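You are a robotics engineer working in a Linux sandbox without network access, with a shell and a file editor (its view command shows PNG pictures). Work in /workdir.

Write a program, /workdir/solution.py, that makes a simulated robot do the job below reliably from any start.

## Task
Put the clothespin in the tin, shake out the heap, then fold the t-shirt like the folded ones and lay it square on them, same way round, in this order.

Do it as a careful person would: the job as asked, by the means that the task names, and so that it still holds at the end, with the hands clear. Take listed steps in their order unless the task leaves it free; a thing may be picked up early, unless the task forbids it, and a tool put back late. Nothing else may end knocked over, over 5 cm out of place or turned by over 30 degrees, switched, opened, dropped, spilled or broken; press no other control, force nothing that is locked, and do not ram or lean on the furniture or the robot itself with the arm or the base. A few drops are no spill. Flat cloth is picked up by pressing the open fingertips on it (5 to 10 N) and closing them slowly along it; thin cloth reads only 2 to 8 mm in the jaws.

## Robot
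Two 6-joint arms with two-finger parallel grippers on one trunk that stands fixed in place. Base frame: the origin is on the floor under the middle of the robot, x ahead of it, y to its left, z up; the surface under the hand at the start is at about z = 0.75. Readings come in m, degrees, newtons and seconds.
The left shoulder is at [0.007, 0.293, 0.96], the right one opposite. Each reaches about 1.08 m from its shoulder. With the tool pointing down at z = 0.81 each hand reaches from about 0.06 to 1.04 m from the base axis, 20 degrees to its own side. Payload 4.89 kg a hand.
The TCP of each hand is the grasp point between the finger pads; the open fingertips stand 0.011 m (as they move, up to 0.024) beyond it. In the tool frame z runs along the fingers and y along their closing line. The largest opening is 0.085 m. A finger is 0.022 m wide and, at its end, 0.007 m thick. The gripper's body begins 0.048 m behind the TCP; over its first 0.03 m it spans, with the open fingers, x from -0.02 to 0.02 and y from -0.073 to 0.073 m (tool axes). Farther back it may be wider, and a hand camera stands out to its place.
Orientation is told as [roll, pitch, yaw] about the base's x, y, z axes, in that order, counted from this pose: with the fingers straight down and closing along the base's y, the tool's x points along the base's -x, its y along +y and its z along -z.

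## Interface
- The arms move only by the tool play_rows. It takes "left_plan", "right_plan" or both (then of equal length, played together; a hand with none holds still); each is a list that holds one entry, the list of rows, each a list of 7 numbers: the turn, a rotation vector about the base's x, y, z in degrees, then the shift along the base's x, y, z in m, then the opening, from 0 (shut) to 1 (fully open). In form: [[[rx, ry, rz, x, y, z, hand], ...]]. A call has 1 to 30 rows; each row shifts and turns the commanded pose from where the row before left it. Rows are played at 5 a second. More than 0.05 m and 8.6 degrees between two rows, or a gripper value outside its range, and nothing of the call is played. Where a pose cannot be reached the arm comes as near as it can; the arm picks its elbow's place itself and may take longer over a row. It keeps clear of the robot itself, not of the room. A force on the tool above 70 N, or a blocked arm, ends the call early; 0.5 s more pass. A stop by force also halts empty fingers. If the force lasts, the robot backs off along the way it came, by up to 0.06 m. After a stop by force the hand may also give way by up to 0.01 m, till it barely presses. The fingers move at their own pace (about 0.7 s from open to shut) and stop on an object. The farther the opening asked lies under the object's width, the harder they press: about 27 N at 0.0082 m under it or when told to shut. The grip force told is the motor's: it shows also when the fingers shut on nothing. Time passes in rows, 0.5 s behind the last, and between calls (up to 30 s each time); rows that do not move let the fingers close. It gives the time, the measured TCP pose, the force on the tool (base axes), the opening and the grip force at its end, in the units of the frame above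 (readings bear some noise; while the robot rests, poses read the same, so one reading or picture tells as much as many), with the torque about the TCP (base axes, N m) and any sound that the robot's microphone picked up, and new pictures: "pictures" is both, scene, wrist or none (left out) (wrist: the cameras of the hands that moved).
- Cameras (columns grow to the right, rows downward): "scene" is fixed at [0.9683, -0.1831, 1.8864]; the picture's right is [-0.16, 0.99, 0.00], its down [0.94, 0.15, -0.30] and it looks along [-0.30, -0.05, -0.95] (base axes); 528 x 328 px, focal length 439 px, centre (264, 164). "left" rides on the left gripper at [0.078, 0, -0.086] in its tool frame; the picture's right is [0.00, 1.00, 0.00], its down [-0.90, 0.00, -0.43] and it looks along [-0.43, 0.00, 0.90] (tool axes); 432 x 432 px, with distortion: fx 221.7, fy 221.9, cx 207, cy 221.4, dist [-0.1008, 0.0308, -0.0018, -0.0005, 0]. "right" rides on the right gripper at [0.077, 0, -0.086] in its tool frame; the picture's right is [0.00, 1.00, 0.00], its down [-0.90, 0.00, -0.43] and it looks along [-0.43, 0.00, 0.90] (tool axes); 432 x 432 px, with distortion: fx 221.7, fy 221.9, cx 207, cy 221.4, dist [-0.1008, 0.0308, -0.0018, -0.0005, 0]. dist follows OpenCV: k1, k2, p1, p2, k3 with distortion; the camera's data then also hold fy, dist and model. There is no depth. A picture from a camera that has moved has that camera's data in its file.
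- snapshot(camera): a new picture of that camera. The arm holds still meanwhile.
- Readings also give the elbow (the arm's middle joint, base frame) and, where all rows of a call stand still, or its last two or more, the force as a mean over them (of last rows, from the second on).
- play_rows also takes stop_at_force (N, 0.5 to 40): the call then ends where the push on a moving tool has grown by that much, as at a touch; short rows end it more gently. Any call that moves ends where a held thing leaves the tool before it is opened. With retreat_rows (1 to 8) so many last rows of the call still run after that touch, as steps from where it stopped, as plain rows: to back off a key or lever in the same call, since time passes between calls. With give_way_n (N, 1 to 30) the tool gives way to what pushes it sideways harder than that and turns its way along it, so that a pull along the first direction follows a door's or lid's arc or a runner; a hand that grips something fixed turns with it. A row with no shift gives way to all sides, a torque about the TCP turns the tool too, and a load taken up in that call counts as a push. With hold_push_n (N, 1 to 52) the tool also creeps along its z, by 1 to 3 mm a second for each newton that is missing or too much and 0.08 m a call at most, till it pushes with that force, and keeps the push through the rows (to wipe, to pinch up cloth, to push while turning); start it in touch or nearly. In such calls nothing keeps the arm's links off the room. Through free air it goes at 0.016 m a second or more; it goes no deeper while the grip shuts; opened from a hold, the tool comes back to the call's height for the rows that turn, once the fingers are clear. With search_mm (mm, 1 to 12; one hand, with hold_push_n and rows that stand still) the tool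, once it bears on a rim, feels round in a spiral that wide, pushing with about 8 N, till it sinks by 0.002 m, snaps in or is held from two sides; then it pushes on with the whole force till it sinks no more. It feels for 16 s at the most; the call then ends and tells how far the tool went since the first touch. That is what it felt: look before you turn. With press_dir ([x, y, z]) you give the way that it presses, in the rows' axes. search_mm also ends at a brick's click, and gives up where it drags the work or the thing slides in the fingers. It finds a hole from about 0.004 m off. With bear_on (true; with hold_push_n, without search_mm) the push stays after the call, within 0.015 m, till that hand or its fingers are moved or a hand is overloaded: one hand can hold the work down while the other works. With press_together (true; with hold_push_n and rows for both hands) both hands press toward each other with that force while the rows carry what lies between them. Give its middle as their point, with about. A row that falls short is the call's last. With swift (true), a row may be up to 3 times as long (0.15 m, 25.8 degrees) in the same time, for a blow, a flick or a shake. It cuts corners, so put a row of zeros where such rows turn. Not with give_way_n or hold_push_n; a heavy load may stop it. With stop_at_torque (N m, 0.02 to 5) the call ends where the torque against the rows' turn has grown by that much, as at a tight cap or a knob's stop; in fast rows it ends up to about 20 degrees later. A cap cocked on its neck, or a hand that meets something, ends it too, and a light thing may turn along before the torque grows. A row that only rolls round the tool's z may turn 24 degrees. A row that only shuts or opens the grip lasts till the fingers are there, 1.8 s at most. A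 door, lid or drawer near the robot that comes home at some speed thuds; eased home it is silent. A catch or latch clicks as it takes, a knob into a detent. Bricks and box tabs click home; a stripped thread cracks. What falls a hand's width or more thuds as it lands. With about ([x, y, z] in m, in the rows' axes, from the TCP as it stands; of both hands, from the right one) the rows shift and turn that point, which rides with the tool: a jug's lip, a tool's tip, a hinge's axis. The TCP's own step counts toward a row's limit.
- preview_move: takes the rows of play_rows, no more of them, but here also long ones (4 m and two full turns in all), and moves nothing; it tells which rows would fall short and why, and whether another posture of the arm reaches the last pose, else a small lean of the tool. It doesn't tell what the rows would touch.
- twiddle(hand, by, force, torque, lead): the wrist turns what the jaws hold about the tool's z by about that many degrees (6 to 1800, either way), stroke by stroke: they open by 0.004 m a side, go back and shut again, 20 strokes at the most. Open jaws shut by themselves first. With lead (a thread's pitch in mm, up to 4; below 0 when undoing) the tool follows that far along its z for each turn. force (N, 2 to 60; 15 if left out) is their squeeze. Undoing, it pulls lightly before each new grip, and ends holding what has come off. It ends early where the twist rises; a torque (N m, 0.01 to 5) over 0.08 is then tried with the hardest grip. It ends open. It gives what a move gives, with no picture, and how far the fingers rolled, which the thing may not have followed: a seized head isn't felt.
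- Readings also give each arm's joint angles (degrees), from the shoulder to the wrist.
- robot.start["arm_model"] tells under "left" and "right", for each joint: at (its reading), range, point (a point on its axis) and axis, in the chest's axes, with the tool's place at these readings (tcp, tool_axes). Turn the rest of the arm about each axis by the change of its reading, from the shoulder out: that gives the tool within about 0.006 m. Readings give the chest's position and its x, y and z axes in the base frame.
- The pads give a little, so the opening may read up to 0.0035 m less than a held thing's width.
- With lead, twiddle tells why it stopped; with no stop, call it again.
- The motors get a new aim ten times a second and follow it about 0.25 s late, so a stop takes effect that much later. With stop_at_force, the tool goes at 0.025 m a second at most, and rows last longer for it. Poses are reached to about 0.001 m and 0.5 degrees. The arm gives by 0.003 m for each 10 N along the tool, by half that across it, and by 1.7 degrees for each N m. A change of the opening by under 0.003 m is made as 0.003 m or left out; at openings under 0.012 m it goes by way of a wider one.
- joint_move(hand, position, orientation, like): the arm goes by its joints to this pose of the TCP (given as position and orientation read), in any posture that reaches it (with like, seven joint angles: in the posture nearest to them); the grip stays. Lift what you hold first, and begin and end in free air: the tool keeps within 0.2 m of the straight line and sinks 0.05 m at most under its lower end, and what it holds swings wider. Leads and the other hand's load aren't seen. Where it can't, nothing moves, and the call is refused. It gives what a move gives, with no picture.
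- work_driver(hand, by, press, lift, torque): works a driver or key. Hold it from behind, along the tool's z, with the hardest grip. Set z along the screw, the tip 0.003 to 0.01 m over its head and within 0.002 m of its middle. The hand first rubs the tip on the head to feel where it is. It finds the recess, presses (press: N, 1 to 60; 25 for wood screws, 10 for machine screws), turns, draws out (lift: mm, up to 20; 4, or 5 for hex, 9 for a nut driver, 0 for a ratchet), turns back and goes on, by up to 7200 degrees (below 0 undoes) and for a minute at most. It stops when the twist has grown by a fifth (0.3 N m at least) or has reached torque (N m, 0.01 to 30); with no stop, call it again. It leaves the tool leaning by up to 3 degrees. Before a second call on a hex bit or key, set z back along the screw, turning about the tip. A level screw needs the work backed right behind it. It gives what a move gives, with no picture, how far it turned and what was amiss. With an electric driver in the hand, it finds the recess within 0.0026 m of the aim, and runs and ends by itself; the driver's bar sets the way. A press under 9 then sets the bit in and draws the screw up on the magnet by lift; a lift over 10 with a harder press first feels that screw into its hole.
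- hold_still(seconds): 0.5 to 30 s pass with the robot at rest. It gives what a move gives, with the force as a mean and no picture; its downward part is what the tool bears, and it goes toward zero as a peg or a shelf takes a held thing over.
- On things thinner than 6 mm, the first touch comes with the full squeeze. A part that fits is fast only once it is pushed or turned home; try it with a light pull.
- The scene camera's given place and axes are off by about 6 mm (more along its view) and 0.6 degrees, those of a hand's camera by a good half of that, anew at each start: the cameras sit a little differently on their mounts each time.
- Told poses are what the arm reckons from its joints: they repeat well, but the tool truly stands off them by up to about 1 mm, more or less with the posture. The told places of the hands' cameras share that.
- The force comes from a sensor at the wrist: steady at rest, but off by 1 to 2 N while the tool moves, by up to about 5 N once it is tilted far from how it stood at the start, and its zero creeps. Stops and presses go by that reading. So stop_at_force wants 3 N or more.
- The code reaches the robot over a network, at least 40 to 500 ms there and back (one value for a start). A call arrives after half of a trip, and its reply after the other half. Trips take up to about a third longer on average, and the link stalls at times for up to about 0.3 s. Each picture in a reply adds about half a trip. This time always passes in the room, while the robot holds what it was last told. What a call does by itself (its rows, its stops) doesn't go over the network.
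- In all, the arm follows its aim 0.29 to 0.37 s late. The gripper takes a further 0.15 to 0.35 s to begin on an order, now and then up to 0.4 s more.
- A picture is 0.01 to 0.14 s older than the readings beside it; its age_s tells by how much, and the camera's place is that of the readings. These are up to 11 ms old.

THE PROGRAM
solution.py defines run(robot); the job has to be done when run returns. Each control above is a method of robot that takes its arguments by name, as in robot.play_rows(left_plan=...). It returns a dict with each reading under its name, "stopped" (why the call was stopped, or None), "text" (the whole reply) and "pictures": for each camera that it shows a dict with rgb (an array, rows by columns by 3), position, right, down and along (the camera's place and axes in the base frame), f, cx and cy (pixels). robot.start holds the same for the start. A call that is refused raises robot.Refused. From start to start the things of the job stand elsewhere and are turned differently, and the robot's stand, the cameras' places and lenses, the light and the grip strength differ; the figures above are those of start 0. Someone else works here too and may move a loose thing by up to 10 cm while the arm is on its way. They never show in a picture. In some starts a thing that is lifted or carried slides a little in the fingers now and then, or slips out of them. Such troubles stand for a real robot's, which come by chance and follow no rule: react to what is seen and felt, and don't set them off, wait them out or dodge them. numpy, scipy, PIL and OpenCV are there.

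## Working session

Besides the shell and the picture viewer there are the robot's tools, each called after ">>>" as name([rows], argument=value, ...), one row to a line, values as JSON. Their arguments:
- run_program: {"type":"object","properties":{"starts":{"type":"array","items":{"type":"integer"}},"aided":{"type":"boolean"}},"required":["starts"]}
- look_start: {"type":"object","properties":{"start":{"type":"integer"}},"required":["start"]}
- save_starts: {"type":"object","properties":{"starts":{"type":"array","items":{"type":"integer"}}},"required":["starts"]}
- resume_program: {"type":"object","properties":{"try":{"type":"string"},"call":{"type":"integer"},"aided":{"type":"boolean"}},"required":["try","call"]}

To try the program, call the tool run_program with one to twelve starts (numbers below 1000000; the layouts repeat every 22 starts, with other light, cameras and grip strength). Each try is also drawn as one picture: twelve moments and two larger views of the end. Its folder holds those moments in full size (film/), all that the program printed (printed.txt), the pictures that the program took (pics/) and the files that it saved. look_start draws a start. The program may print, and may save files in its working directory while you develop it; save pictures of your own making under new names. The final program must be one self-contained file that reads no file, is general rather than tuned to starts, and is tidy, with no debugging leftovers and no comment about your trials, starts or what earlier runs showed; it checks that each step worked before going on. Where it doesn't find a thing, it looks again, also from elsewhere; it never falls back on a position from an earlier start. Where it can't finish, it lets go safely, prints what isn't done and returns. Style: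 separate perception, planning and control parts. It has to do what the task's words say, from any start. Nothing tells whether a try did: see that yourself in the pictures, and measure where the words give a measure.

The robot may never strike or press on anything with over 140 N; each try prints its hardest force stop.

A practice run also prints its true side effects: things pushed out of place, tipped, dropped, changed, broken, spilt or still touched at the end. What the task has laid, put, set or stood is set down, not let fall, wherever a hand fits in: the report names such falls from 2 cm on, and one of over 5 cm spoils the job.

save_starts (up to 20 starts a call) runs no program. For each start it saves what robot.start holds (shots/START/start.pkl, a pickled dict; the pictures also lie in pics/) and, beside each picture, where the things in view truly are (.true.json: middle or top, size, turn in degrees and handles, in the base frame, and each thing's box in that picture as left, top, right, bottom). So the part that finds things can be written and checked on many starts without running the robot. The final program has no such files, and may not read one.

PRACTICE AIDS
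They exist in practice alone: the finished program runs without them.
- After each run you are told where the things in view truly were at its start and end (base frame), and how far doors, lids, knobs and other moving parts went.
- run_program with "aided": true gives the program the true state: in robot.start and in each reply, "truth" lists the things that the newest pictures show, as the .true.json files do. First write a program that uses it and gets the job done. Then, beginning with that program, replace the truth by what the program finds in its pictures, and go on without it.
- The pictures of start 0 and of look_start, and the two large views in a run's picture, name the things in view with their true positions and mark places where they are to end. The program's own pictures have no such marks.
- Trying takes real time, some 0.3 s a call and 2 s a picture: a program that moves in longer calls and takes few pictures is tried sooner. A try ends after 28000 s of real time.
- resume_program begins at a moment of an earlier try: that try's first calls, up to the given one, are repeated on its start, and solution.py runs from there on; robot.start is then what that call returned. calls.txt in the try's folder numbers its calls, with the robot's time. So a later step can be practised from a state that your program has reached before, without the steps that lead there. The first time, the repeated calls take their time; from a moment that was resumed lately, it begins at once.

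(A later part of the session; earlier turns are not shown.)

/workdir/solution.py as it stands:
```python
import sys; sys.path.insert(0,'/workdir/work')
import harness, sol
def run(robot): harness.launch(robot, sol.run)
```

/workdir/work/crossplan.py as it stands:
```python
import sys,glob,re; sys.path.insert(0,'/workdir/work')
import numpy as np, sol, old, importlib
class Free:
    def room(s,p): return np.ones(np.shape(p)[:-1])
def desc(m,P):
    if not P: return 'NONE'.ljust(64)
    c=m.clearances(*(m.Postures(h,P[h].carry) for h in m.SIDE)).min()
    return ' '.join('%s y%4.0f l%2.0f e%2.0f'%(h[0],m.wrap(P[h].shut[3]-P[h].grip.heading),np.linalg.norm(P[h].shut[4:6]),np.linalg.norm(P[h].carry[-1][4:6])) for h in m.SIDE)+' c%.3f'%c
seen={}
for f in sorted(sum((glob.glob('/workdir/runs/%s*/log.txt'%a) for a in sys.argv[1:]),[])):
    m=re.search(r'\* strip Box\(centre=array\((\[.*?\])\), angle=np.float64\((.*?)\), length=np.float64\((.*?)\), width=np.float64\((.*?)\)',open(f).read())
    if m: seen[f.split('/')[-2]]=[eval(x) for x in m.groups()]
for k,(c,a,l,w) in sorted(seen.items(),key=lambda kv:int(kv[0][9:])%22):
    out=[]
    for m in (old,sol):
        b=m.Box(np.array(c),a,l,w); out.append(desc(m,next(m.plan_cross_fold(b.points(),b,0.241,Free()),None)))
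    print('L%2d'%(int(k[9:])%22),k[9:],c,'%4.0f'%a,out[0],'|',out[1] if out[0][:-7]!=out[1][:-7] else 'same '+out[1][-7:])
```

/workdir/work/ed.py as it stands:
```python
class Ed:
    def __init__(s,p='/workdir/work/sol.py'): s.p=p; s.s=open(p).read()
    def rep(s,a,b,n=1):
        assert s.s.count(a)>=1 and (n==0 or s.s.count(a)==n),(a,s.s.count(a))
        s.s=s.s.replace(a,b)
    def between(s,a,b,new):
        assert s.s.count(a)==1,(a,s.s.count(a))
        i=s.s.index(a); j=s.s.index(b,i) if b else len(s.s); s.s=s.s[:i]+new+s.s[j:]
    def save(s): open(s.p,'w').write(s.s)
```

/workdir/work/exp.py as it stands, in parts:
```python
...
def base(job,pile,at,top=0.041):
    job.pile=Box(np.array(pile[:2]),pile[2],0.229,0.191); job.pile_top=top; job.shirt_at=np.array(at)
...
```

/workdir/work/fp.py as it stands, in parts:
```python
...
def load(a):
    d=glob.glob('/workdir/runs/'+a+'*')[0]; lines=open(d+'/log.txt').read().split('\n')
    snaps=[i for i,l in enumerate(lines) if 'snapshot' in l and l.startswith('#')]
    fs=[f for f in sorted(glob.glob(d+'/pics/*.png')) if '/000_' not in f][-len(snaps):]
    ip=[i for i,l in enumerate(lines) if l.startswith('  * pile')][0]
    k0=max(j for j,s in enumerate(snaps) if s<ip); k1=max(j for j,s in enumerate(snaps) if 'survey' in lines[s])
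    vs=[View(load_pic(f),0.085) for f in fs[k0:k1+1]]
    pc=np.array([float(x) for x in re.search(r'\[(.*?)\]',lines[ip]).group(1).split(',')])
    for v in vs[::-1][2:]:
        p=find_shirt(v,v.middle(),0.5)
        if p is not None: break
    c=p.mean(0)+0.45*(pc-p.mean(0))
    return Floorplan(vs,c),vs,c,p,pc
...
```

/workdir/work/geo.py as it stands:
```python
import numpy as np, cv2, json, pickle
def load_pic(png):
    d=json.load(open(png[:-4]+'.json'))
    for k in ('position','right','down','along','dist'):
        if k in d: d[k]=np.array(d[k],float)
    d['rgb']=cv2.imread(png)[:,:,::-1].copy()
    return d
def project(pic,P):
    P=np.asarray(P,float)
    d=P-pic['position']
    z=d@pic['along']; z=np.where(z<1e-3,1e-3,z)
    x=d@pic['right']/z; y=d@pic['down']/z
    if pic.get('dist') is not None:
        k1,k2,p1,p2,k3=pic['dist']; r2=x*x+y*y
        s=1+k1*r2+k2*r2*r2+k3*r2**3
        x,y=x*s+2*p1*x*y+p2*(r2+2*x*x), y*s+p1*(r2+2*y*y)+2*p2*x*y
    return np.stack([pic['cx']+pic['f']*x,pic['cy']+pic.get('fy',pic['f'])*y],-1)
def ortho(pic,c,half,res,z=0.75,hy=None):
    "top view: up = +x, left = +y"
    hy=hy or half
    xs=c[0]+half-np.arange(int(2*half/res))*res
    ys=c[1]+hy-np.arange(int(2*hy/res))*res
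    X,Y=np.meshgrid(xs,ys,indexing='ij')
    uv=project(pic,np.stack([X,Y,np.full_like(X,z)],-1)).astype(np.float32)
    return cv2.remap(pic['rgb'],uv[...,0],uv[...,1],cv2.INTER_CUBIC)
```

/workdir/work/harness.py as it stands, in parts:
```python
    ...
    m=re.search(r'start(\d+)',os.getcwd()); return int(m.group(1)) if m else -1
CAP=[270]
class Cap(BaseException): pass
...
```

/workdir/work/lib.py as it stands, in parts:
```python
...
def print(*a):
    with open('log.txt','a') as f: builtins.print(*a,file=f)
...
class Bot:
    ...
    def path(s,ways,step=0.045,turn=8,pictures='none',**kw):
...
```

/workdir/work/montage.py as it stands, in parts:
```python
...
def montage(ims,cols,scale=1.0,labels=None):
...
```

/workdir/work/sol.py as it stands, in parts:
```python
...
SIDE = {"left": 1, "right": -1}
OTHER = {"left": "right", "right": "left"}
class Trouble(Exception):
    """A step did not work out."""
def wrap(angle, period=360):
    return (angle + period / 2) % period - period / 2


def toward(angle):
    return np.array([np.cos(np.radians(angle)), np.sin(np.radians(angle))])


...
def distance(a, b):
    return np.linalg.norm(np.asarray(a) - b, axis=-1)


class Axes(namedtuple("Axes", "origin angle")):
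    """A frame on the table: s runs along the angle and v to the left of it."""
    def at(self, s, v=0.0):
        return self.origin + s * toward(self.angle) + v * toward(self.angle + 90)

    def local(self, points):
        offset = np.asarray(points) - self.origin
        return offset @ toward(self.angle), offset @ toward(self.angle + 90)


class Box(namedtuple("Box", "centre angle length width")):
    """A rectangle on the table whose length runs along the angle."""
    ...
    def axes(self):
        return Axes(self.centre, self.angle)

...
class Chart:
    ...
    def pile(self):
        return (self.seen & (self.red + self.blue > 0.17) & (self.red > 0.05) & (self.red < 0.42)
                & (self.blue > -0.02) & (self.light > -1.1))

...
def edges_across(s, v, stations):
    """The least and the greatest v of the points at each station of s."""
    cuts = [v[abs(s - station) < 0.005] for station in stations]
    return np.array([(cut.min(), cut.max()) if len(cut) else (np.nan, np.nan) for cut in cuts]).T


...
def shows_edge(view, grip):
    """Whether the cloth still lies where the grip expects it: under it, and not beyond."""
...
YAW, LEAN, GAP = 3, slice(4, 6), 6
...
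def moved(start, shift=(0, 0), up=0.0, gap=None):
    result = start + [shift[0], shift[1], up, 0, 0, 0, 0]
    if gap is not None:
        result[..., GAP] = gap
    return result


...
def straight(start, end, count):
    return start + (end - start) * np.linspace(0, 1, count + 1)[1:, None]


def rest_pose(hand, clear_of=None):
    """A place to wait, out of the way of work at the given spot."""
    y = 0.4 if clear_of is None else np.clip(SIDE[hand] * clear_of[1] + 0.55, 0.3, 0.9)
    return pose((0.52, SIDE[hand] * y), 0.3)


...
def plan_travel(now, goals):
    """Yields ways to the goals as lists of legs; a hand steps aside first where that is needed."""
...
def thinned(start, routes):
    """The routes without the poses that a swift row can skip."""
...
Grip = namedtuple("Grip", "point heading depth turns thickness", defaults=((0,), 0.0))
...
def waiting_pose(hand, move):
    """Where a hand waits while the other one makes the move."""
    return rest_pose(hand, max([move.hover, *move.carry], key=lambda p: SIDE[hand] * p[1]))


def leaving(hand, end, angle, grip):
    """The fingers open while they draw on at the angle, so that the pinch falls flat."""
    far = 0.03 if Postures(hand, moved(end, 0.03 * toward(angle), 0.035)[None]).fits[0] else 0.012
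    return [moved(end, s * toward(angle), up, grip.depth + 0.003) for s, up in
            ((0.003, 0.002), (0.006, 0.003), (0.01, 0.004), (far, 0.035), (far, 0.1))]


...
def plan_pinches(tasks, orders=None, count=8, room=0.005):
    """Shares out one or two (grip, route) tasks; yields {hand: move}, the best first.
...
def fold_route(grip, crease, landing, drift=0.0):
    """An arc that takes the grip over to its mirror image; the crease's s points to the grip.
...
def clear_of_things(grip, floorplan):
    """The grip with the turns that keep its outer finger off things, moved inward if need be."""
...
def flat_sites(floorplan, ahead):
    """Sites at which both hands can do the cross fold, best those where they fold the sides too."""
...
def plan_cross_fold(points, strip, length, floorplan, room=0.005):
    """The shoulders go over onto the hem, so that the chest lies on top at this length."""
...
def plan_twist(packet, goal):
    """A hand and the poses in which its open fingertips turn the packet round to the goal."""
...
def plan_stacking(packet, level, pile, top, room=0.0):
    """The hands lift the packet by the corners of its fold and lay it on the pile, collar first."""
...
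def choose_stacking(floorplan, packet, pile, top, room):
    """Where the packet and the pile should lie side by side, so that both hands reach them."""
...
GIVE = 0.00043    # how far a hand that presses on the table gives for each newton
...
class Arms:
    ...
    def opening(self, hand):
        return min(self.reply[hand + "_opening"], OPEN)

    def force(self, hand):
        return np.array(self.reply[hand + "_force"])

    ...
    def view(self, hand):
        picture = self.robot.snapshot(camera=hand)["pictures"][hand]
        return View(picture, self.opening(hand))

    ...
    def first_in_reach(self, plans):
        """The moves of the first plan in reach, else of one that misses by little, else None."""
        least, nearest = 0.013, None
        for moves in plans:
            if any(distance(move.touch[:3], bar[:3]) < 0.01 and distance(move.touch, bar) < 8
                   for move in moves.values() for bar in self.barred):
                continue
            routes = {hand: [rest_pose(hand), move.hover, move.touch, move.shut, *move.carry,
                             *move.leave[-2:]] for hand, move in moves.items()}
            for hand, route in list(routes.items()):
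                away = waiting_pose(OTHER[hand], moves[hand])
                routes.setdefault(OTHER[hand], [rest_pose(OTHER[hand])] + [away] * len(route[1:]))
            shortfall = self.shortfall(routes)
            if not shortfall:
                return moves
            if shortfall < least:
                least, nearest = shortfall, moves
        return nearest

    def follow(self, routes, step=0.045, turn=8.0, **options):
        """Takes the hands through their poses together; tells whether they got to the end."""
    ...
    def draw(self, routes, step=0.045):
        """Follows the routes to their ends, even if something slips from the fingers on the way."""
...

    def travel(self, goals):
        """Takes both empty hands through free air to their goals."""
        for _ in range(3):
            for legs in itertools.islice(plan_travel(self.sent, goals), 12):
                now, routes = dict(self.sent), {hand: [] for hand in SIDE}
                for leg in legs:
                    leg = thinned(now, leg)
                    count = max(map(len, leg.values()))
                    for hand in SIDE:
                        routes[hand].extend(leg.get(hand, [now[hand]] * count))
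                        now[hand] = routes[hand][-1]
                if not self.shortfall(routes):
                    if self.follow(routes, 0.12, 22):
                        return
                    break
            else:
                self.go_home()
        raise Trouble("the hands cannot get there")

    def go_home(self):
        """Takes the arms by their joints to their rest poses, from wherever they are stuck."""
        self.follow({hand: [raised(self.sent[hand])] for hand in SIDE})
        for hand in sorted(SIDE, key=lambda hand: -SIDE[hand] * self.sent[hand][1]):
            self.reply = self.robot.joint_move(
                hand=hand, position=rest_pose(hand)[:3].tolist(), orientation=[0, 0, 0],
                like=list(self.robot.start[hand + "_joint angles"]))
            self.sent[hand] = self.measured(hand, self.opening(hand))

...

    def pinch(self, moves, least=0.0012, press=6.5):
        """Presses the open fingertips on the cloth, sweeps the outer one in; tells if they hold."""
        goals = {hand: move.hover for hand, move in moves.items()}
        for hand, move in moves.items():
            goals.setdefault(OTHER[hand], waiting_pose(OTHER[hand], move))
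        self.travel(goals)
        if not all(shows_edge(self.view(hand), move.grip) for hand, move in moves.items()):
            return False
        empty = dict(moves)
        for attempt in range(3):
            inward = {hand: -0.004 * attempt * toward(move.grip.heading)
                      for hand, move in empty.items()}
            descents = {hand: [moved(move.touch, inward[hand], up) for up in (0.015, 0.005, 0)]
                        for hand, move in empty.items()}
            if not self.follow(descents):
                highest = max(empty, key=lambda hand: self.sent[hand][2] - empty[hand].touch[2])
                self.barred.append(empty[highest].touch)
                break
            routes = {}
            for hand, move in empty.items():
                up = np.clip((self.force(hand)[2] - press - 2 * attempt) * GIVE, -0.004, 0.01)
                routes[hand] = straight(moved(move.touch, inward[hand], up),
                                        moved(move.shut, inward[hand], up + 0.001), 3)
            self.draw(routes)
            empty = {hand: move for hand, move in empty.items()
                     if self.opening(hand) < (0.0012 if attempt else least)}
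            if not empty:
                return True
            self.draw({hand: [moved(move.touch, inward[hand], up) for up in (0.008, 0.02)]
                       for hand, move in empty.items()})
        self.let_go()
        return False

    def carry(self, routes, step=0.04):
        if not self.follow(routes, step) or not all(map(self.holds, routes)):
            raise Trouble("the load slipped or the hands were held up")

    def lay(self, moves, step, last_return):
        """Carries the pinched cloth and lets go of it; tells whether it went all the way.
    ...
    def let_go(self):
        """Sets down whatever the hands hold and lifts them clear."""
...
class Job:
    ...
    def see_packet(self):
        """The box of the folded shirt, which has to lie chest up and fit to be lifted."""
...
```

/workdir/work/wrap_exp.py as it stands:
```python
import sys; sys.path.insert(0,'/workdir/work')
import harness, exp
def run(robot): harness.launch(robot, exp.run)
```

```bash
cd /workdir; python3 - <<'E'
import sys; sys.path.insert(0,'work')
from ed import Ed
e=Ed()
e.between('def plan_cross_fold(','def plan_twist(','''def plan_cross_fold(points, strip, length, floorplan, room=0.005, setbacks=(0, 0.02)):
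    """The shoulders go over onto the hem, so that the chest lies on top at this length.

    A hand that does not reach its shoulder takes the strip from the side, a setback short of it.
    """
    crease = Axes(strip.axes.at(strip.length / 2 - length - 0.008), strip.angle)
    s, v = strip.axes.local(points)
    edges = edges_across(s, v, [strip.length / 2 - 0.045])[::-1, 0]

    def task(side, edge, setback):
        across = side * (min(side * edge, strip.width / 2) - 0.022)
        top = s[abs(v - across) < 0.006].max()
        turns = side * np.array((45, 60) if setback else (0, 15, 30, 45, 60))
        grip = Grip(strip.axes.at(top - 0.028 - setback, across), strip.angle, 0.028, turns, 0.002)
        grip = clear_of_things(grip, floorplan)
        return grip, fold_route(grip, crease, 0.022)

    for pair in itertools.product(setbacks, repeat=2):
        yield from plan_pinches(list(map(task, (1, -1), edges, pair)), count=12, room=room)


''')
e.rep("strip, 0.24, floorplan, 0.015))","strip, 0.24, floorplan, 0.01, (0,)))")
e.save()
E
python3 work/crossplan.py 063_start328; cat work/sites.py
```

```text
L20 328 [0.57, 0.381]   21 NONE                                                             | l y -90 l 0 e13 r y-135 l42 e47 c0.015
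import sys,glob,re,time,pickle,os; sys.path.insert(0,'/workdir/work')
from geo import *; from montage import montage; import sol
from sol import *
from fp import load
from paper import EDGE
RUNS='053_start264 053_start265 053_start266 053_start267 048_start224 048_start225 053_start270 048_start227 041_start184 053_start273 048_start230 041_start187 048_start232 053_start277 053_start278 049_start235 049_start236 049_start239 041_start174 049_start241'.split()
def one(a):
    f,vs,c,p,pc=load(a); t=time.time()
    room=f.room(np.stack(np.meshgrid(*(np.arange(k-0.5,k+0.5,0.0033) for k in (c[0]+0.15,c[1])),indexing='ij'),-1)); o=np.array([c[0]-0.35,c[1]-0.5])
    im=np.dstack([np.uint8(255*(room>0.0005))]*3).copy()
    def poly(P,col,cl=True): cv2.polylines(im,[np.round((np.array(P)-o)/0.0033)[:,::-1].astype(np.int32)],cl,col,1)
    xe,ye=EDGE[int(a.split('start')[1])%22]; poly([(xe,-2),(xe,ye),(2,ye)],(0,160,0),False)
    ss=list(itertools.islice(flat_sites(f,0),1)); h=next(choose_sites(f,HALF_OPEN))[1]
    poly([h.at(*q) for q in HALF_OPEN.outline+[(s,-v) for s,v in HALF_OPEN.outline[::-1]]],(255,160,0))
    txt=''
    if ss:
        site=ss[0]; poly([site.at(*q) for q in FLAT.outline+[(s,-v) for s,v in FLAT.outline[::-1]]],(0,0,255))
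        hands=[len(next(plan_side_fold(np.array([site.at(s, side * v) for s, v in FLAT.outline]), site, side, 0.08, f), (0, {}))[1]) for side in (1,-1)]
        txt='%s %d n%d hands %s rooms %s'%(np.round(site.origin-(xe,ye),3),site.angle,len(ss),hands,[int(1000*f.room(site.at(s,k*v))[0]) for k in (1,-1) for s,v in FLAT.fingers])
    print('L%d'%(int(a.split('start')[1])%22),txt,'%.0fs'%(time.time()-t),flush=True)
    return im[::-1,::-1].copy()
if __name__=='__main__':
    from multiprocessing import Pool
    runs=[r for r in RUNS if len(sys.argv)<2 or str(int(r.split('start')[1])%22) in sys.argv[1:]]
    ims=Pool(2).map(one,runs)
    cv2.imwrite('/workdir/work/o.png',montage(ims,min(5,len(ims)),1,['L%d'%(int(a.split('start')[1])%22) for a in runs]))
```

```bash
cd /workdir; cat > work/sites2.py <<'E'
import sys,glob,re,time,pickle,os; sys.path.insert(0,'/workdir/work')
import numpy as np, sol, old, itertools
from fp import load
RUNS='068_start330 063_start309 063_start310 068_start333 068_start334 063_start313 053_start270 068_start337 041_start184 068_start339 068_start340 068_start341 068_start342 053_start277 068_start344 049_start235 049_start236 063_start325 063_start326 049_start239 068_start350 063_start328 063_start329'.split()
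def one(a):
    try: f,vs,c,p,pc=load(a)
    except Exception as e: return a+' '+repr(e)
    out=[]
    for m in (old,sol):
        t=time.time(); ss=list(itertools.islice(m.flat_sites(f,180 if int(a[9:])%22==4 else 0),1))
        out.append(('%s %d'%(np.round(ss[0].origin,3),ss[0].angle) if ss else 'NONE')+' %.0fs'%(time.time()-t))
    return 'L%d '%(int(a[9:])%22)+' | '.join(out)
if __name__=='__main__':
    from multiprocessing import Pool
    for r in Pool(2).imap(one,RUNS): print(r,flush=True)
E
python3 work/sites2.py
```

```text
L0 [ 0.575 -0.288] 15 15s | [ 0.575 -0.288] 15 18s
L1 [ 0.544 -0.474] 25 38s | [ 0.544 -0.474] 25 50s
L2 [ 0.526 -0.148] 10 6s | [ 0.526 -0.148] 10 5s
L3 [ 0.252 -0.067] 10 6s | [ 0.252 -0.067] 10 6s
L4 [0.696 0.095] 170 8s | [0.696 0.095] 170 8s
L5 [ 0.385 -0.024] 10 7s | [ 0.385 -0.024] 10 5s
L6 [ 0.443 -0.272] 10 6s | [ 0.443 -0.272] 10 8s
L7 [ 0.435 -0.152] 5 5s | [ 0.435 -0.152] 5 6s
L8 [ 0.43  -0.148] 5 7s | [ 0.43  -0.148] 5 6s
L9 [0.421 0.216] 25 7s | [0.421 0.216] 25 7s
L10 [ 0.575 -0.201] 10 7s | [ 0.575 -0.201] 10 7s
L11 [ 0.631 -0.152] 10 6s | [ 0.631 -0.152] 10 5s
L12 [ 0.394 -0.217] 10 6s | [ 0.394 -0.217] 10 7s
L13 [ 0.487 -0.2  ] 10 6s | [ 0.487 -0.2  ] 10 5s
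L14 [ 0.336 -0.158] 10 6s | [ 0.336 -0.158] 10 6s
L15 [ 0.473 -0.026] -5 5s | [ 0.473 -0.026] -5 6s
L16 [ 0.518 -0.023] 5 6s | [ 0.518 -0.023] 5 6s
L17 [ 0.505 -0.146] 20 8s | [ 0.505 -0.146] 20 7s
L18 [ 0.525 -0.019] 0 5s | [ 0.525 -0.019] 0 5s
L19 [ 0.43  -0.039] 5 6s | [ 0.43  -0.039] 5 5s
L20 [0.393 0.301] 15 77s | [0.393 0.301] 15 80s
L20 [0.37  0.297] 20 114s | [0.37  0.297] 20 110s
L21 [ 0.422 -0.119] -5 4s | [ 0.422 -0.119] -5 5s
```

```bash
cd /workdir; cat > work/stack2.py <<'E'
import sys,glob,re,time; sys.path.insert(0,'/workdir/work')
import numpy as np, sol, old, itertools
from fp import load
from sites2 import RUNS
def box(m,t,name):
    r=re.search(r'\* '+name+r' Box\(centre=array\((\[.*?\])\), angle=(?:np.float64\()?(.*?)\)?, length=np.float64\((.*?)\), width=np.float64\((.*?)\)',t)
    c,a,l,w=[eval(x) for x in r.groups()]; return m.Box(np.array(c),a,l,w)
def one(a):
    t=open(glob.glob('/workdir/runs/'+a+'/log.txt')[0]).read(); f=load(a)[0]; out=[]
    for m in (old,sol):
        try:
            t0=time.time(); pk,pl=box(m,t,'packet'),box(m,t,'pile'); tu,dr=m.choose_stacking(f,pk,pl,0.04,0.008)
            P=next(m.plan_stacking(tu,0,dr,0.04))
            out.append('%s shift %.2f '%(np.round(tu.centre,2),m.distance(dr.centre,pl.centre))+' '.join('%s y%4.0f l%2.0f e%2.0f'%(h[0],m.wrap(P[h].shut[3]-P[h].grip.heading),np.linalg.norm(P[h].shut[4:6]),np.linalg.norm(P[h].carry[:,4:6],axis=1).max()) for h in m.SIDE))
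        except Exception as e: out.append(repr(e)[:60])
    return 'L%2d '%(int(a[9:])%22)+out[0]+' | '+(out[1] if out[1]!=out[0] else 'same')
if __name__=='__main__':
    from multiprocessing import Pool
    for r in Pool(2).imap(one,RUNS): print(r,flush=True)
E
python3 work/stack2.py
```

```text
L 0 [ 0.69 -0.15] shift 0.20 l y -90 l10 e39 r y -90 l 0 e25 | same
L 1 [ 0.65 -0.19] shift 0.32 l y -90 l10 e39 r y -90 l 0 e25 | same
L 2 [ 0.65 -0.13] shift 0.04 l y -90 l10 e37 r y -90 l 0 e25 | same
L 3 [0.38 0.08] shift 0.20 l y  90 l 0 e25 r y -90 l 0 e10 | same
L 4 [0.66 0.1 ] shift 0.04 l y  90 l 0 e25 r y -90 l 0 e12 | same
L 5 [0.5  0.01] shift 0.00 l y  90 l 0 e25 r y -90 l10 e17 | same
L 6 [ 0.56 -0.22] shift 0.12 l y-110 l28 e36 r y -90 l 0 e25 | [ 0.56 -0.21] shift 0.16 l y-110 l28 e30 r y -90 l 0 e25
L 7 [ 0.55 -0.14] shift 0.00 l y-110 l20 e34 r y -90 l 0 e25 | same
L 8 [ 0.57 -0.2 ] shift 0.00 l y-110 l28 e39 r y -90 l 0 e25 | [ 0.57 -0.2 ] shift 0.00 l y-110 l28 e39 r y -90 l10 e27
L 9 [0.52 0.23] shift 0.00 l y -90 l 0 e25 r y -90 l 0 e25 | same
L10 [ 0.7  -0.14] shift 0.16 l y  90 l 0 e37 r y -90 l 0 e25 | same
L11 AttributeError("'NoneType' object has no attribute 'groups'" | same
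L12 [ 0.51 -0.18] shift 0.12 l y  70 l20 e26 r y -90 l10 e15 | same
L13 [ 0.61 -0.16] shift 0.08 l y -90 l 0 e38 r y -90 l10 e27 | [ 0.61 -0.16] shift 0.08 l y -90 l20 e37 r y -90 l 0 e25
L14 [ 0.46 -0.11] shift 0.12 l y -90 l20 e32 r y -90 l10 e14 | same
L15 [ 0.6  -0.03] shift 0.00 l y  90 l 0 e25 r y -90 l 0 e25 | same
L16 [ 0.65 -0.02] shift 0.00 l y  90 l 0 e25 r y -90 l 0 e25 | same
L17 [ 0.6  -0.13] shift 0.00 l y -90 l10 e33 r y -90 l 0 e25 | same
L18 [ 0.64 -0.01] shift 0.00 l y  90 l 0 e25 r y -90 l 0 e25 | same
L19 [ 0.56 -0.05] shift 0.00 l y  90 l10 e27 r y -90 l 0 e23 | same
L20 [0.47 0.3 ] shift 0.00 l y  90 l10 e27 r y -90 l10 e27 | same
L20 [0.47 0.31] shift 0.00 l y  90 l 0 e25 r y -90 l 0 e25 | same
L21 [ 0.55 -0.11] shift 0.00 l y  90 l10 e27 r y -90 l 0 e25 | same
```

```bash
cd /workdir; sed -n '161,215p' runs/068_start350/log.txt | grep -v "preview\|snapshot" | cut -c1-230; python3 work/stackstat.py 063 068 | tail -30; ls runs/068_start350/pics | tail -24 | grep png
```

```text
#145 237.1 w8 n9 travel<look<look L [0.546, 0.331, 1.056] [0, 8, 0] F[-0.5, 0.6, -0.3] o0.0853 R [0.517, -0.298, 1.066] [1, 0, 0] F[-0.1, -0.5, 0.0] o0.0853 
  * packet Box(centre=array([0.435, 0.312]), angle=np.float64(-159.77514151105922), length=np.float64(0.23979605125629466), width=np.float64(0.18853286084937193)) 0.9585388417183518 0.003833182747592451 0.5182644785206025
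#148 240.0 w5 n4 travel<look<look L [0.506, 0.007, 1.035] [0, 7, 0] F[-0.6, 0.5, 0.2] o0.0853 R [0.521, -0.542, 1.06] [0, 0, 0] F[-0.2, -0.4, -0.1] o0.0853 
  * pile Box(centre=array([0.439, 0.008]), angle=np.float64(7.352356997343037), length=np.float64(0.23159970855012285), width=np.float64(0.19336814741582165))
#151 243.6 w4 n5 travel<approach<slide L [0.435, 0.312, 0.843] [0, 0, -70] F[-0.4, 0.3, 0.3] o0.0805 R [0.519, -0.3, 1.061] [0, 0, 0] F[-0.3, -0.9, 0.1] o0.0853 
#152 245.2 w11 n4 draw<slide<line_up L [0.436, 0.313, 0.768] [0, 0, -70] F[-0.9, 0.3, 9.6] o0.0820 
#153 251.0 w75 n25 draw<slide<line_up L [0.466, 0.301, 0.768] [0, 0, 104] F[-0.7, 0.5, 9.3] o0.0813 
#154 252.3 w11 n2 draw<slide<line_up L [0.466, 0.301, 0.844] [0, 0, 104] F[-0.5, 0.1, -0.5] o0.0793 STOP stopped in row 2 (left hand): the held thing left the tool; the commanded pose is now the measured one
      > stopped in row 2 (left hand): the held thing left the tool; the commanded pose is now the measured one
#155 253.2 w2 n1 draw<slide<line_up L [0.466, 0.301, 0.844] [0, 0, 104] F[-0.7, 0.1, -0.7] o0.0793 
#157 255.6 w3 n7 travel<look<look L [0.531, 0.301, 1.055] [0, 7, 0] F[-0.5, 0.3, -0.7] o0.0853 R [0.52, -0.3, 1.06] [0, 0, 0] F[-0.3, -0.6, 0.1] o0.0853 
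  * packet Box(centre=array([0.458, 0.299]), angle=np.float64(9.932207792630894), length=np.float64(0.24195162434568096), width=np.float64(0.1840047749867414)) 0.9501293459453602 0.003517638510363976 0.6233831756829968
#160 257.7 w3 n4 travel<look<look L [0.505, 0.008, 1.035] [0, 7, 0] F[-0.2, 0.4, -0.3] o0.0853 R [0.52, -0.543, 1.061] [0, 0, 0] F[0.0, -0.4, 0.0] o0.0853 
  * pile Box(centre=array([0.439, 0.007]), angle=np.float64(7.2743856399470985), length=np.float64(0.23064079938020499), width=np.float64(0.19336856333604774))
#164 261.2 w3 n9 travel<pinch<transfer L [0.338, 0.342, 0.857] [0, 10, -80] F[-0.6, 0.3, -0.5] o0.0508 R [0.36, 0.21, 0.856] [0, -10, 100] F[0.3, -1.0, 0.3] o0.0512 
#167 263.2 w9 n4 pinch<transfer<stack L [0.34, 0.343, 0.78] [1, 10, -80] F[1.4, 0.8, 10.1] o0.0525 R [0.362, 0.21, 0.779] [-1, -10, 100] F[0.6, -2.1, 8.1] o0.0515 
#168 265.3 w26 n3 draw<pinch<transfer L [0.363, 0.346, 0.784] [0, 10, -80] F[-3.2, -0.2, 9.5] o0.0025 R [0.387, 0.214, 0.783] [0, -10, 100] F[-2.3, -1.2, 6.2] o0.0080 
#169 267.1 w25 n2 draw<pinch<transfer L [0.338, 0.342, 0.795] [0, 10, -80] F[-0.6, 0.2, -0.9] o0.0508 
#170 268.5 w19 n3 pinch<transfer<stack L [0.344, 0.343, 0.779] [1, 10, -80] F[0.4, 1.8, 7.6] o0.0520 
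#171 269.9 w15 n3 draw<pinch<transfer L [0.367, 0.346, 0.783] [0, 10, -80] F[-4.0, 0.3, 11.2] o0.0020 
#172 276.7 w45 n30 lay<transfer<stack L [0.436, 0.069, 0.945] [8, 10, -82] F[-0.3, 0.5, -0.1] o0.0020 R [0.454, -0.063, 0.944] [-8, -10, 98] F[0.2, -1.5, 0.2] o0.0075 
#173 278.6 w17 n6 lay<transfer<stack L [0.329, 0.057, 0.834] [25, 9, -81] F[-0.4, -0.2, -0.1] o0.0020 R [0.347, -0.076, 0.833] [-25, -10, 99] F[0.5, -1.9, 0.4] o0.0075 
#174 280.6 w8 n6 draw<lay<transfer L [0.299, 0.053, 0.932] [25, 10, -80] F[-1.2, 0.3, -0.8] o0.0380 R [0.316, -0.08, 0.932] [-25, -10, 99] F[0.4, -2.1, -1.0] o0.0385 
#176 283.7 w2 n6 travel<look<look L [0.505, 0.007, 1.055] [0, 7, 0] F[-0.5, 0.8, -0.7] o0.0853 R [0.521, -0.542, 1.06] [0, 0, 0] F[-0.4, -0.4, -0.4] o0.0853 
  * packet Box(centre=array([0.439, 0.013]), angle=np.float64(8.87352831702181), length=np.float64(0.24169916446051515), width=np.float64(0.1976971478791335)) 0.9240479338876735 0.006158265611488282 0.9494008264040815
  * misfit 0.010880309380897386
#179 286.6 w3 n4 travel<withdraw L [0.52, 0.399, 1.06] [0, 0, 0] F[-0.4, 0.3, -0.3] o0.0853 R [0.519, -0.401, 1.06] [0, 0, 0] F[-0.3, -0.8, -0.3] o0.0853 
END Sat Dec 26 06:18:51 2026 wall 1360
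L0  063_308 pile 0.67 -0.41   8 pinch [0, -10, -83] [0, 0, 97] end [25, -10, -84] [-25, 0, 98] dw 0.008 dl -0.003 turn -0.8  0.009 1
L0  068_330 pile 0.67 -0.41   8 pinch [0, -10, -89] [0, 0, 92] end [24, -9, -83] [-25, 0, 98] dw 0.014 dl 0.002 turn -3.7  0.011 1
L1  063_309 pile 0.64 -0.45   7 pinch [0, 10, 92] [0, 0, 92] end [-24, 10, 94] [-25, 0, 97] dw 0.011 dl -0.007 turn -2.3  0.012 1
L2  063_310 pile 0.64 -0.42   8 pinch [0, -10, -84] [0, 0, 96] end [25, -9, -84] [-25, 0, 98] dw 0.005 dl -0.007 turn -1.6  0.011 1
L3  068_333 pile 0.34 -0.19  15 pinch [0, -10, -84] [0, 0, 96] end [24, -10, -77] [3, 6, 106] dw 0.006 dl -0.004 turn -2.7  0.018 1
L3  068_355 pile 0.33 -0.18  14 pinch [0, -10, -77] [0, 0, 103] end [25, -10, -78] [2, 7, 105] dw 0.007 dl -0.006 turn -0.8  0.008 1
L4  068_356 pile 0.34 -0.22  -3 pinch [0, 0, -99] [0, 0, 81] end [25, 0, -93] [0, 12, 87] dw 0.012 dl -0.004 turn -0.4  0.010 1
L4  068_334 pile 0.33 -0.19   4 pinch [0, 0, -97] [0, 0, 83] end [25, 0, -86] [0, 10, 94] dw 0.011 dl -0.004 turn  0.4  0.009 1
L5  063_313 pile 0.51 -0.32   2 pinch [0, -10, -86] [0, 0, 94] end [26, -10, -90] [-15, 0, 92] dw 0.012 dl -0.009 turn  1.3  0.013 2
L7  068_337 pile 0.56 -0.48   5 pinch [0, 20, 77] [0, 0, 97] end [-24, 11, 72] [-25, 0, 95] dw 0.012 dl -0.005 turn  0.8  0.008 1
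L9  068_339 pile 0.51 -0.06   6 pinch [0, 0, -83] [0, 0, 97] end [25, 0, -84] [-25, 0, 96] dw 0.010 dl -0.012 turn  0.6  0.013 1
L10 068_340 pile 0.68 -0.39   6 pinch [0, 10, 92] [0, 0, 92] end [-25, 10, 94] [-25, 0, 96] dw -0.001 dl -0.007 turn -1.5  0.008 1
L12 068_342 pile 0.49 -0.43   9 pinch [0, 28, 74] [0, 10, 94] end [-22, 19, 75] [-13, 6, 98] dw 0.016 dl -0.002 turn -1.5  0.010 1
L14 068_344 pile 0.44 -0.36   8 pinch [0, 28, 75] [0, 0, 95] end [-23, 19, 75] [-4, -2, 98] dw 0.011 dl 0.004 turn  5.8  0.016 1
L17 063_325 pile 0.59 -0.44   3 pinch [0, -10, -87] [0, 0, 93] end [25, -10, -89] [-25, 0, 93] dw 0.004 dl -0.005 turn  2.6  0.011 1
L18 063_326 pile 0.64 -0.32  -3 pinch [0, 0, -96] [0, 0, 84] end [25, 0, -92] [-25, 0, 87] dw 0.002 dl -0.002 turn -0.9  0.008 1
L20 063_328 pile 0.45 0.01   8 pinch [0, 0, -78] [0, 0, 101] end [25, 0, -82] [-25, 0, 98] dw 0.005 dl 0.005 turn  1.3  0.016 1
L20 068_350 pile 0.44 0.01   7 pinch [0, 10, -80] [0, -10, 100] end [25, 9, -81] [-25, -10, 99] dw 0.014 dl -0.000 turn  1.6  0.010 2
L21 063_329 pile 0.55 -0.43   4 pinch [0, -10, -86] [0, 0, 94] end [25, -10, -88] [-25, 0, 94] dw 0.011 dl -0.005 turn  0.3  0.012 1
148_right.png
156_left.png
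159_left.png
163_left.png
164_right.png
172_left.png
175_left.png
185_left.png
188_left.png
193_left.png
194_right.png
206_left.png
```

```bash
cd /workdir; cat work/tops.py; python3 - <<'E'
import sys; sys.path.insert(0,'work')
from geo import *; from montage import montage
d='runs/068_start350/pics/'
ims=[]
for n,c,z in (('159_left',(0.58,0.365),0.758),('172_left',(0.435,0.312),0.765),('185_left',(0.458,0.299),0.765),('206_left',(0.44,0.01),0.805)):
    p=load_pic(d+n+'.png'); im=ortho(p,c,0.26 if n[:3]=='159' else 0.16,0.0013 if n[:3]=='159' else 0.0008,z); ims.append(np.clip(im*(200/np.percentile(im,90)),0,255).astype(np.uint8)[:,:,::-1].copy())
for n in ('193_left','194_right'): ims.append(cv2.resize(cv2.imread(d+n+'.png'),(400,400)))
ims=[cv2.resize(i,(400,400)) for i in ims]
cv2.imwrite('work/o.png',montage(ims,3,1,['strip','folded','twisted','end','hoverL','hoverR']))
E
```

```text
"tops.py RUN_startS [a b]: every view from above, laid out, in order"
import sys,glob,os; sys.path.insert(0,'/workdir/work')
from geo import *; from montage import montage
d='/workdir/runs/'+sys.argv[1]; a,b=(int(x) for x in sys.argv[2:4]) if len(sys.argv)>2 else (0,9999)
H=float(os.environ.get('H',0.3)); S=int(os.environ.get('S',240)); N=int(os.environ.get('N',5))
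ims=[];lab=[]
for f in sorted(glob.glob(d+'/pics/*.png')):
    n=int(os.path.basename(f)[:3])
    if not a<=n<=b or 'scene' in f: continue
    p=load_pic(f)
    if p['position'][2]<1.05: continue
    c=p['position'][:2]
    im=ortho(p,c,H,2*H/S/2,0.755)[:,:,::-1].copy(); im=np.clip(im*(215/np.percentile(im,95)),0,255).astype(np.uint8)
    ims.append(cv2.resize(im,(S,S),interpolation=cv2.INTER_AREA)); lab.append('%d %.2f %.2f'%(n,*c))
cv2.imwrite('/workdir/work/o.png',montage(ims,min(N,len(ims)),1,lab)); print(len(ims))
```

View /workdir/work/o.png

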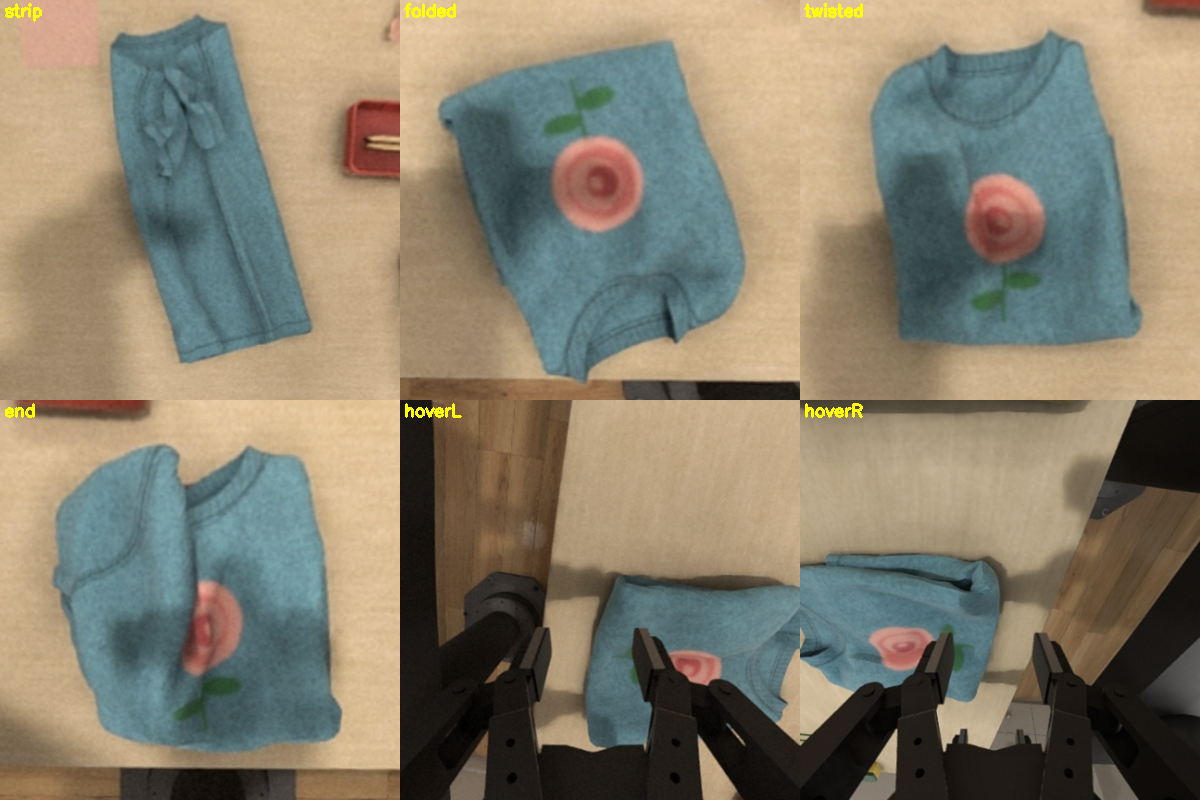

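```bash
cd /workdir; python3 - <<'E'
import sys; sys.path.insert(0,'work')
from ed import Ed
e=Ed()
e.rep('''def leaving(hand, end, angle, grip):''','''def hover_poses(moves):
    """Where both hands stand before the moves."""
    return {hand: moves[hand].hover if hand in moves else waiting_pose(hand, moves[OTHER[hand]])
            for hand in SIDE}


def deeper(move, by):
    """The move with the inner finger farther on the cloth, and the outer one where it was."""
    inward = -by * toward(move.grip.heading)
    return move._replace(touch=moved(move.touch, inward / 2, gap=move.touch[GAP] + by),
                         shut=moved(move.shut, inward))


def leaving(hand, end, angle, grip):''')
e.between('            routes = {hand: [rest_pose(hand), move.hover','            if not shortfall:','''            hovers = hover_poses(moves)
            routes = {hand: [move.touch, move.shut, *move.carry, *move.leave[-2:]]
                      for hand, move in moves.items()}
            count = max(map(len, routes.values()))
            shortfall = self.shortfall({hand: [rest_pose(hand), hovers[hand],
                                               *routes.get(hand, [hovers[hand]] * count)]
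                                        for hand in SIDE})
            if shortfall < least and not self.way_to(hovers):
                shortfall += 0.01
''')
e.between('    def travel(self, goals):','    def go_home(self):','''    def way_to(self, goals):
        """Routes through free air to the goals that the robot finds in reach, or None."""
        for legs in itertools.islice(plan_travel(self.sent, goals), 12):
            now, routes = dict(self.sent), {hand: [] for hand in SIDE}
            for leg in legs:
                leg = thinned(now, leg)
                count = max(map(len, leg.values()))
                for hand in SIDE:
                    routes[hand].extend(leg.get(hand, [now[hand]] * count))
                    now[hand] = routes[hand][-1]
            if not self.shortfall(routes):
                return routes
        return None

    def travel(self, goals):
        """Takes both empty hands to their goals, by way of their rest poses if need be."""
        been_home = False
        for _ in range(3):
            routes = self.way_to(goals)
            if routes and self.follow(routes, 0.12, 22):
                return
            if not routes:
                if been_home:
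                    break
                self.go_home()
                been_home = True
        raise Trouble("the hands cannot get there")

''')
e.between('    def pinch(self, moves, least=0.0012, press=6.5):','    def carry(self, routes','''    def pinch(self, moves, least=0.0012, press=6.5):
        """Presses the open fingertips on the cloth, sweeps the outer one in; tells if they hold.

        A hand that holds less than the least thickness tries again, deeper and harder.
        """
        self.travel(hover_poses(moves))
        if not all(shows_edge(self.view(hand), move.grip) for hand, move in moves.items()):
            return False
        empty = dict(moves)
        for attempt, enough in enumerate((least, least, 0.0012)):
            if not self.follow({hand: [moved(move.touch, up=up) for up in (0.015, 0.005, 0)]
                                for hand, move in empty.items()}):
                highest = max(empty, key=lambda hand: self.sent[hand][2] - empty[hand].touch[2])
                self.barred.append(empty[highest].touch)
                break
            routes = {}
            for hand, move in empty.items():
                up = np.clip((self.force(hand)[2] - press - 2 * attempt) * GIVE, -0.004, 0.01)
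                routes[hand] = straight(moved(move.touch, up=up), moved(move.shut, up=up + 0.001), 3)
            self.draw(routes)
            empty = {hand: deeper(move, 0.005) for hand, move in empty.items()
                     if self.opening(hand) < enough}
            if not empty:
                return True
            self.draw({hand: [moved(move.touch, up=up) for up in (0.008, 0.02)]
                       for hand, move in empty.items()})
        self.let_go()
        return False

''')
e.save()
E
sed -i 's/^CAP=\[270\]/CAP=[450]/' work/harness.py
cat >> work/exp.py <<'E'
def p350(job,deep=0.0,lat=0.0,press=6.5,go=True):
    base(job,(0.439,0.007,7.27),(0.458,0.299),0.04); packet=Box(np.array([0.458,0.299]),9.93,0.242,0.184); job.collar=9.9
    moves=job.arms.first_in_reach(plan_stacking(packet,0,job.pile,0.04))
    m=deeper(moves['left'],deep); sh=-lat*toward(99.9)
    moves['left']=m._replace(touch=moved(m.touch,sh),shut=moved(m.shut,sh))
    job.arms.pinch(moves,0.003,press) and job.arms.lay(moves,0.03,5)
    job.shirt_at=job.pile.centre
    try: job.see_packet()
    finally: top(job,job.pile.centre)
E
cp work/wrap_exp.py solution.py; printf 'p350(job)\np350(job,0.015)\np350(job,0,0.015)\n' > work/queue.txt; sed -n 158,166p runs/068_start350/calls.txt | cut -c1-100
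```

```text
158 255.7 s snapshot
159 256.0 s preview_move
160 257.7 s play_rows
161 257.9 s snapshot
162 258.5 s preview_move
163 258.6 s preview_move
164 261.2 s play_rows
165 261.3 s snapshot
166 261.6 s snapshot
```

>>> resume_program(try="068_start350", call=161)

```text
start 350: the program ran to its end; ended at 283 s after 17 calls; force stops 0; side effects: none; picture: runs/069_start350/film.png
truly, at the start (base frame, m): clothespin middle [0.441, 0.399, 0.758], turned -19.0 degrees; peg tin top [0.664, 0.12, 0.754], turned -93.0 degrees; blue t-shirt middle [0.402, 0.773, 0.782], its own corners (two of the hem, then the upper outer ends) [[0.413, 0.695, 0.751], [0.399, 0.766, 0.751], [0.495, 0.831, 0.751], [0.33, 0.712, 0.751]], the middle of its top edge [0.417, 0.859, 0.755], 21% lying open; folded t-shirt middle [0.447, 0.009, 0.781], turned -83.0 degrees; folded t-shirt middle [0.449, 0.004, 0.76], turned -86.0 degrees; tin middle [0.664, 0.12, 0.767], turned -93.0 degrees; narrow three-petal cone middle [0.829, 0.014, 0.777], its own corners [[0.803, 0.043, 0.752], [0.817, -0.024, 0.752], [0.854, -0.014, 0.752], [0.86, 0.041, 0.751]], 67% lying open; wide three-petal cone middle [0.832, 0.096, 0.768], its own corners [[0.797, 0.13, 0.766], [0.805, 0.057, 0.759], [0.823, 0.057, 0.78], [0.858, 0.102, 0.753]], 49% lying open; wide two-petal cone middle [0.896, -0.036, 0.761], its own corners [[0.866, -0.029, 0.773], [0.886, -0.063, 0.751], [0.897, -0.07, 0.765], [0.914, -0.021, 0.754]], 47% lying open
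truly, at the end (base frame, m): clothespin middle [0.66, 0.117, 0.762], turned -93.0 degrees; peg tin top [0.664, 0.12, 0.754], turned -93.0 degrees; blue t-shirt middle [0.437, 0.021, 0.8], its own corners (two of the hem, then the upper outer ends) [[0.473, 0.134, 0.781], [0.482, -0.031, 0.809], [0.467, -0.006, 0.796], [0.471, 0.138, 0.751]], the middle of its top edge [0.552, 0.028, 0.793], 34% lying open; tin middle [0.664, 0.12, 0.767], turned -93.0 degrees; narrow three-petal cone middle [0.829, 0.014, 0.777], its own corners [[0.803, 0.043, 0.752], [0.817, -0.024, 0.752], [0.854, -0.014, 0.752], [0.86, 0.041, 0.751]], 67% lying open; glue nozzle middle [0.88, -0.345, 0.919], turned to 120.0 degrees (shut 0.0, open 120.0); wide three-petal cone middle [0.832, 0.096, 0.768], its own corners [[0.797, 0.13, 0.766], [0.805, 0.057, 0.759], [0.823, 0.057, 0.78], [0.858, 0.102, 0.753]], 49% lying open; glue bottle collar middle [0.88, -0.345, 0.9], turned -128.0 degrees
truly, parts that move: glue nozzle turns from 0 (shut) to 120 (open) degrees: 120 at the start, 120 to 120 on the way, 120 at the end
```

>>> resume_program(try="068_start350", call=161)

```text
start 350: the program ran to its end; ended at 279 s after 14 calls; force stops 0; side effects: none; picture: runs/070_start350/film.png
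truly, at the start (base frame, m): clothespin middle [0.441, 0.399, 0.758], turned -19.0 degrees; peg tin top [0.664, 0.12, 0.754], turned -93.0 degrees; blue t-shirt middle [0.402, 0.773, 0.782], its own corners (two of the hem, then the upper outer ends) [[0.413, 0.695, 0.751], [0.399, 0.766, 0.751], [0.495, 0.831, 0.751], [0.33, 0.712, 0.751]], the middle of its top edge [0.417, 0.859, 0.755], 21% lying open; folded t-shirt middle [0.447, 0.009, 0.781], turned -83.0 degrees; folded t-shirt middle [0.449, 0.004, 0.76], turned -86.0 degrees; tin middle [0.664, 0.12, 0.767], turned -93.0 degrees; narrow three-petal cone middle [0.829, 0.014, 0.777], its own corners [[0.803, 0.043, 0.752], [0.817, -0.024, 0.752], [0.854, -0.014, 0.752], [0.86, 0.041, 0.751]], 67% lying open; wide three-petal cone middle [0.832, 0.096, 0.768], its own corners [[0.797, 0.13, 0.766], [0.805, 0.057, 0.759], [0.823, 0.057, 0.78], [0.858, 0.102, 0.753]], 49% lying open; wide two-petal cone middle [0.896, -0.036, 0.761], its own corners [[0.866, -0.029, 0.773], [0.886, -0.063, 0.751], [0.897, -0.07, 0.765], [0.914, -0.021, 0.754]], 47% lying open
truly, at the end (base frame, m): clothespin middle [0.66, 0.117, 0.762], turned -93.0 degrees; peg tin top [0.664, 0.12, 0.754], turned -93.0 degrees; blue t-shirt middle [0.427, 0.011, 0.806], its own corners (two of the hem, then the upper outer ends) [[0.47, 0.014, 0.807], [0.476, -0.031, 0.811], [0.458, -0.007, 0.797], [0.462, 0.039, 0.804]], the middle of its top edge [0.544, 0.024, 0.793], 31% lying open; folded t-shirt middle [0.449, 0.004, 0.76], turned -86.0 degrees; tin middle [0.664, 0.12, 0.767], turned -93.0 degrees; narrow three-petal cone middle [0.829, 0.014, 0.777], its own corners [[0.803, 0.043, 0.752], [0.817, -0.024, 0.752], [0.854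, -0.014, 0.752], [0.86, 0.041, 0.751]], 67% lying open; glue nozzle middle [0.88, -0.345, 0.919], turned to 120.0 degrees (shut 0.0, open 120.0); wide three-petal cone middle [0.832, 0.096, 0.768], its own corners [[0.797, 0.13, 0.766], [0.805, 0.057, 0.759], [0.823, 0.057, 0.78], [0.858, 0.102, 0.753]], 49% lying open; glue bottle collar middle [0.88, -0.345, 0.9], turned -128.0 degrees
truly, parts that move: glue nozzle turns from 0 (shut) to 120 (open) degrees: 120 at the start, 120 to 120 on the way, 120 at the end
```

>>> resume_program(try="068_start350", call=161)

```text
start 350: the program ran to its end; ended at 278 s after 14 calls; force stops 0; side effects: none; picture: runs/071_start350/film.png
truly, at the start (base frame, m): clothespin middle [0.441, 0.399, 0.758], turned -19.0 degrees; peg tin top [0.664, 0.12, 0.754], turned -93.0 degrees; blue t-shirt middle [0.402, 0.773, 0.782], its own corners (two of the hem, then the upper outer ends) [[0.413, 0.695, 0.751], [0.399, 0.766, 0.751], [0.495, 0.831, 0.751], [0.33, 0.712, 0.751]], the middle of its top edge [0.417, 0.859, 0.755], 21% lying open; folded t-shirt middle [0.447, 0.009, 0.781], turned -83.0 degrees; folded t-shirt middle [0.449, 0.004, 0.76], turned -86.0 degrees; tin middle [0.664, 0.12, 0.767], turned -93.0 degrees; narrow three-petal cone middle [0.829, 0.014, 0.777], its own corners [[0.803, 0.043, 0.752], [0.817, -0.024, 0.752], [0.854, -0.014, 0.752], [0.86, 0.041, 0.751]], 67% lying open; wide three-petal cone middle [0.832, 0.096, 0.768], its own corners [[0.797, 0.13, 0.766], [0.805, 0.057, 0.759], [0.823, 0.057, 0.78], [0.858, 0.102, 0.753]], 49% lying open; wide two-petal cone middle [0.896, -0.036, 0.761], its own corners [[0.866, -0.029, 0.773], [0.886, -0.063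, 0.751], [0.897, -0.07, 0.765], [0.914, -0.021, 0.754]], 47% lying open
truly, at the end (base frame, m): clothespin middle [0.66, 0.117, 0.762], turned -93.0 degrees; peg tin top [0.664, 0.12, 0.754], turned -93.0 degrees; blue t-shirt middle [0.449, 0.018, 0.802], its own corners (two of the hem, then the upper outer ends) [[0.499, 0.113, 0.773], [0.498, -0.032, 0.804], [0.466, 0.0, 0.797], [0.549, 0.137, 0.751]], the middle of its top edge [0.528, 0.02, 0.8], 34% lying open; tin middle [0.664, 0.12, 0.767], turned -93.0 degrees; narrow three-petal cone middle [0.829, 0.014, 0.777], its own corners [[0.803, 0.043, 0.752], [0.817, -0.024, 0.752], [0.854, -0.014, 0.752], [0.86, 0.041, 0.751]], 67% lying open; glue nozzle middle [0.88, -0.345, 0.919], turned to 120.0 degrees (shut 0.0, open 120.0); wide three-petal cone middle [0.832, 0.096, 0.768], its own corners [[0.797, 0.13, 0.766], [0.805, 0.057, 0.759], [0.823, 0.057, 0.78], [0.858, 0.102, 0.753]], 49% lying open; glue bottle collar middle [0.88, -0.345, 0.9], turned -128.0 degrees
truly, parts that move: glue nozzle turns from 0 (shut) to 120 (open) degrees: 120 at the start, 120 to 120 on the way, 120 at the end
```

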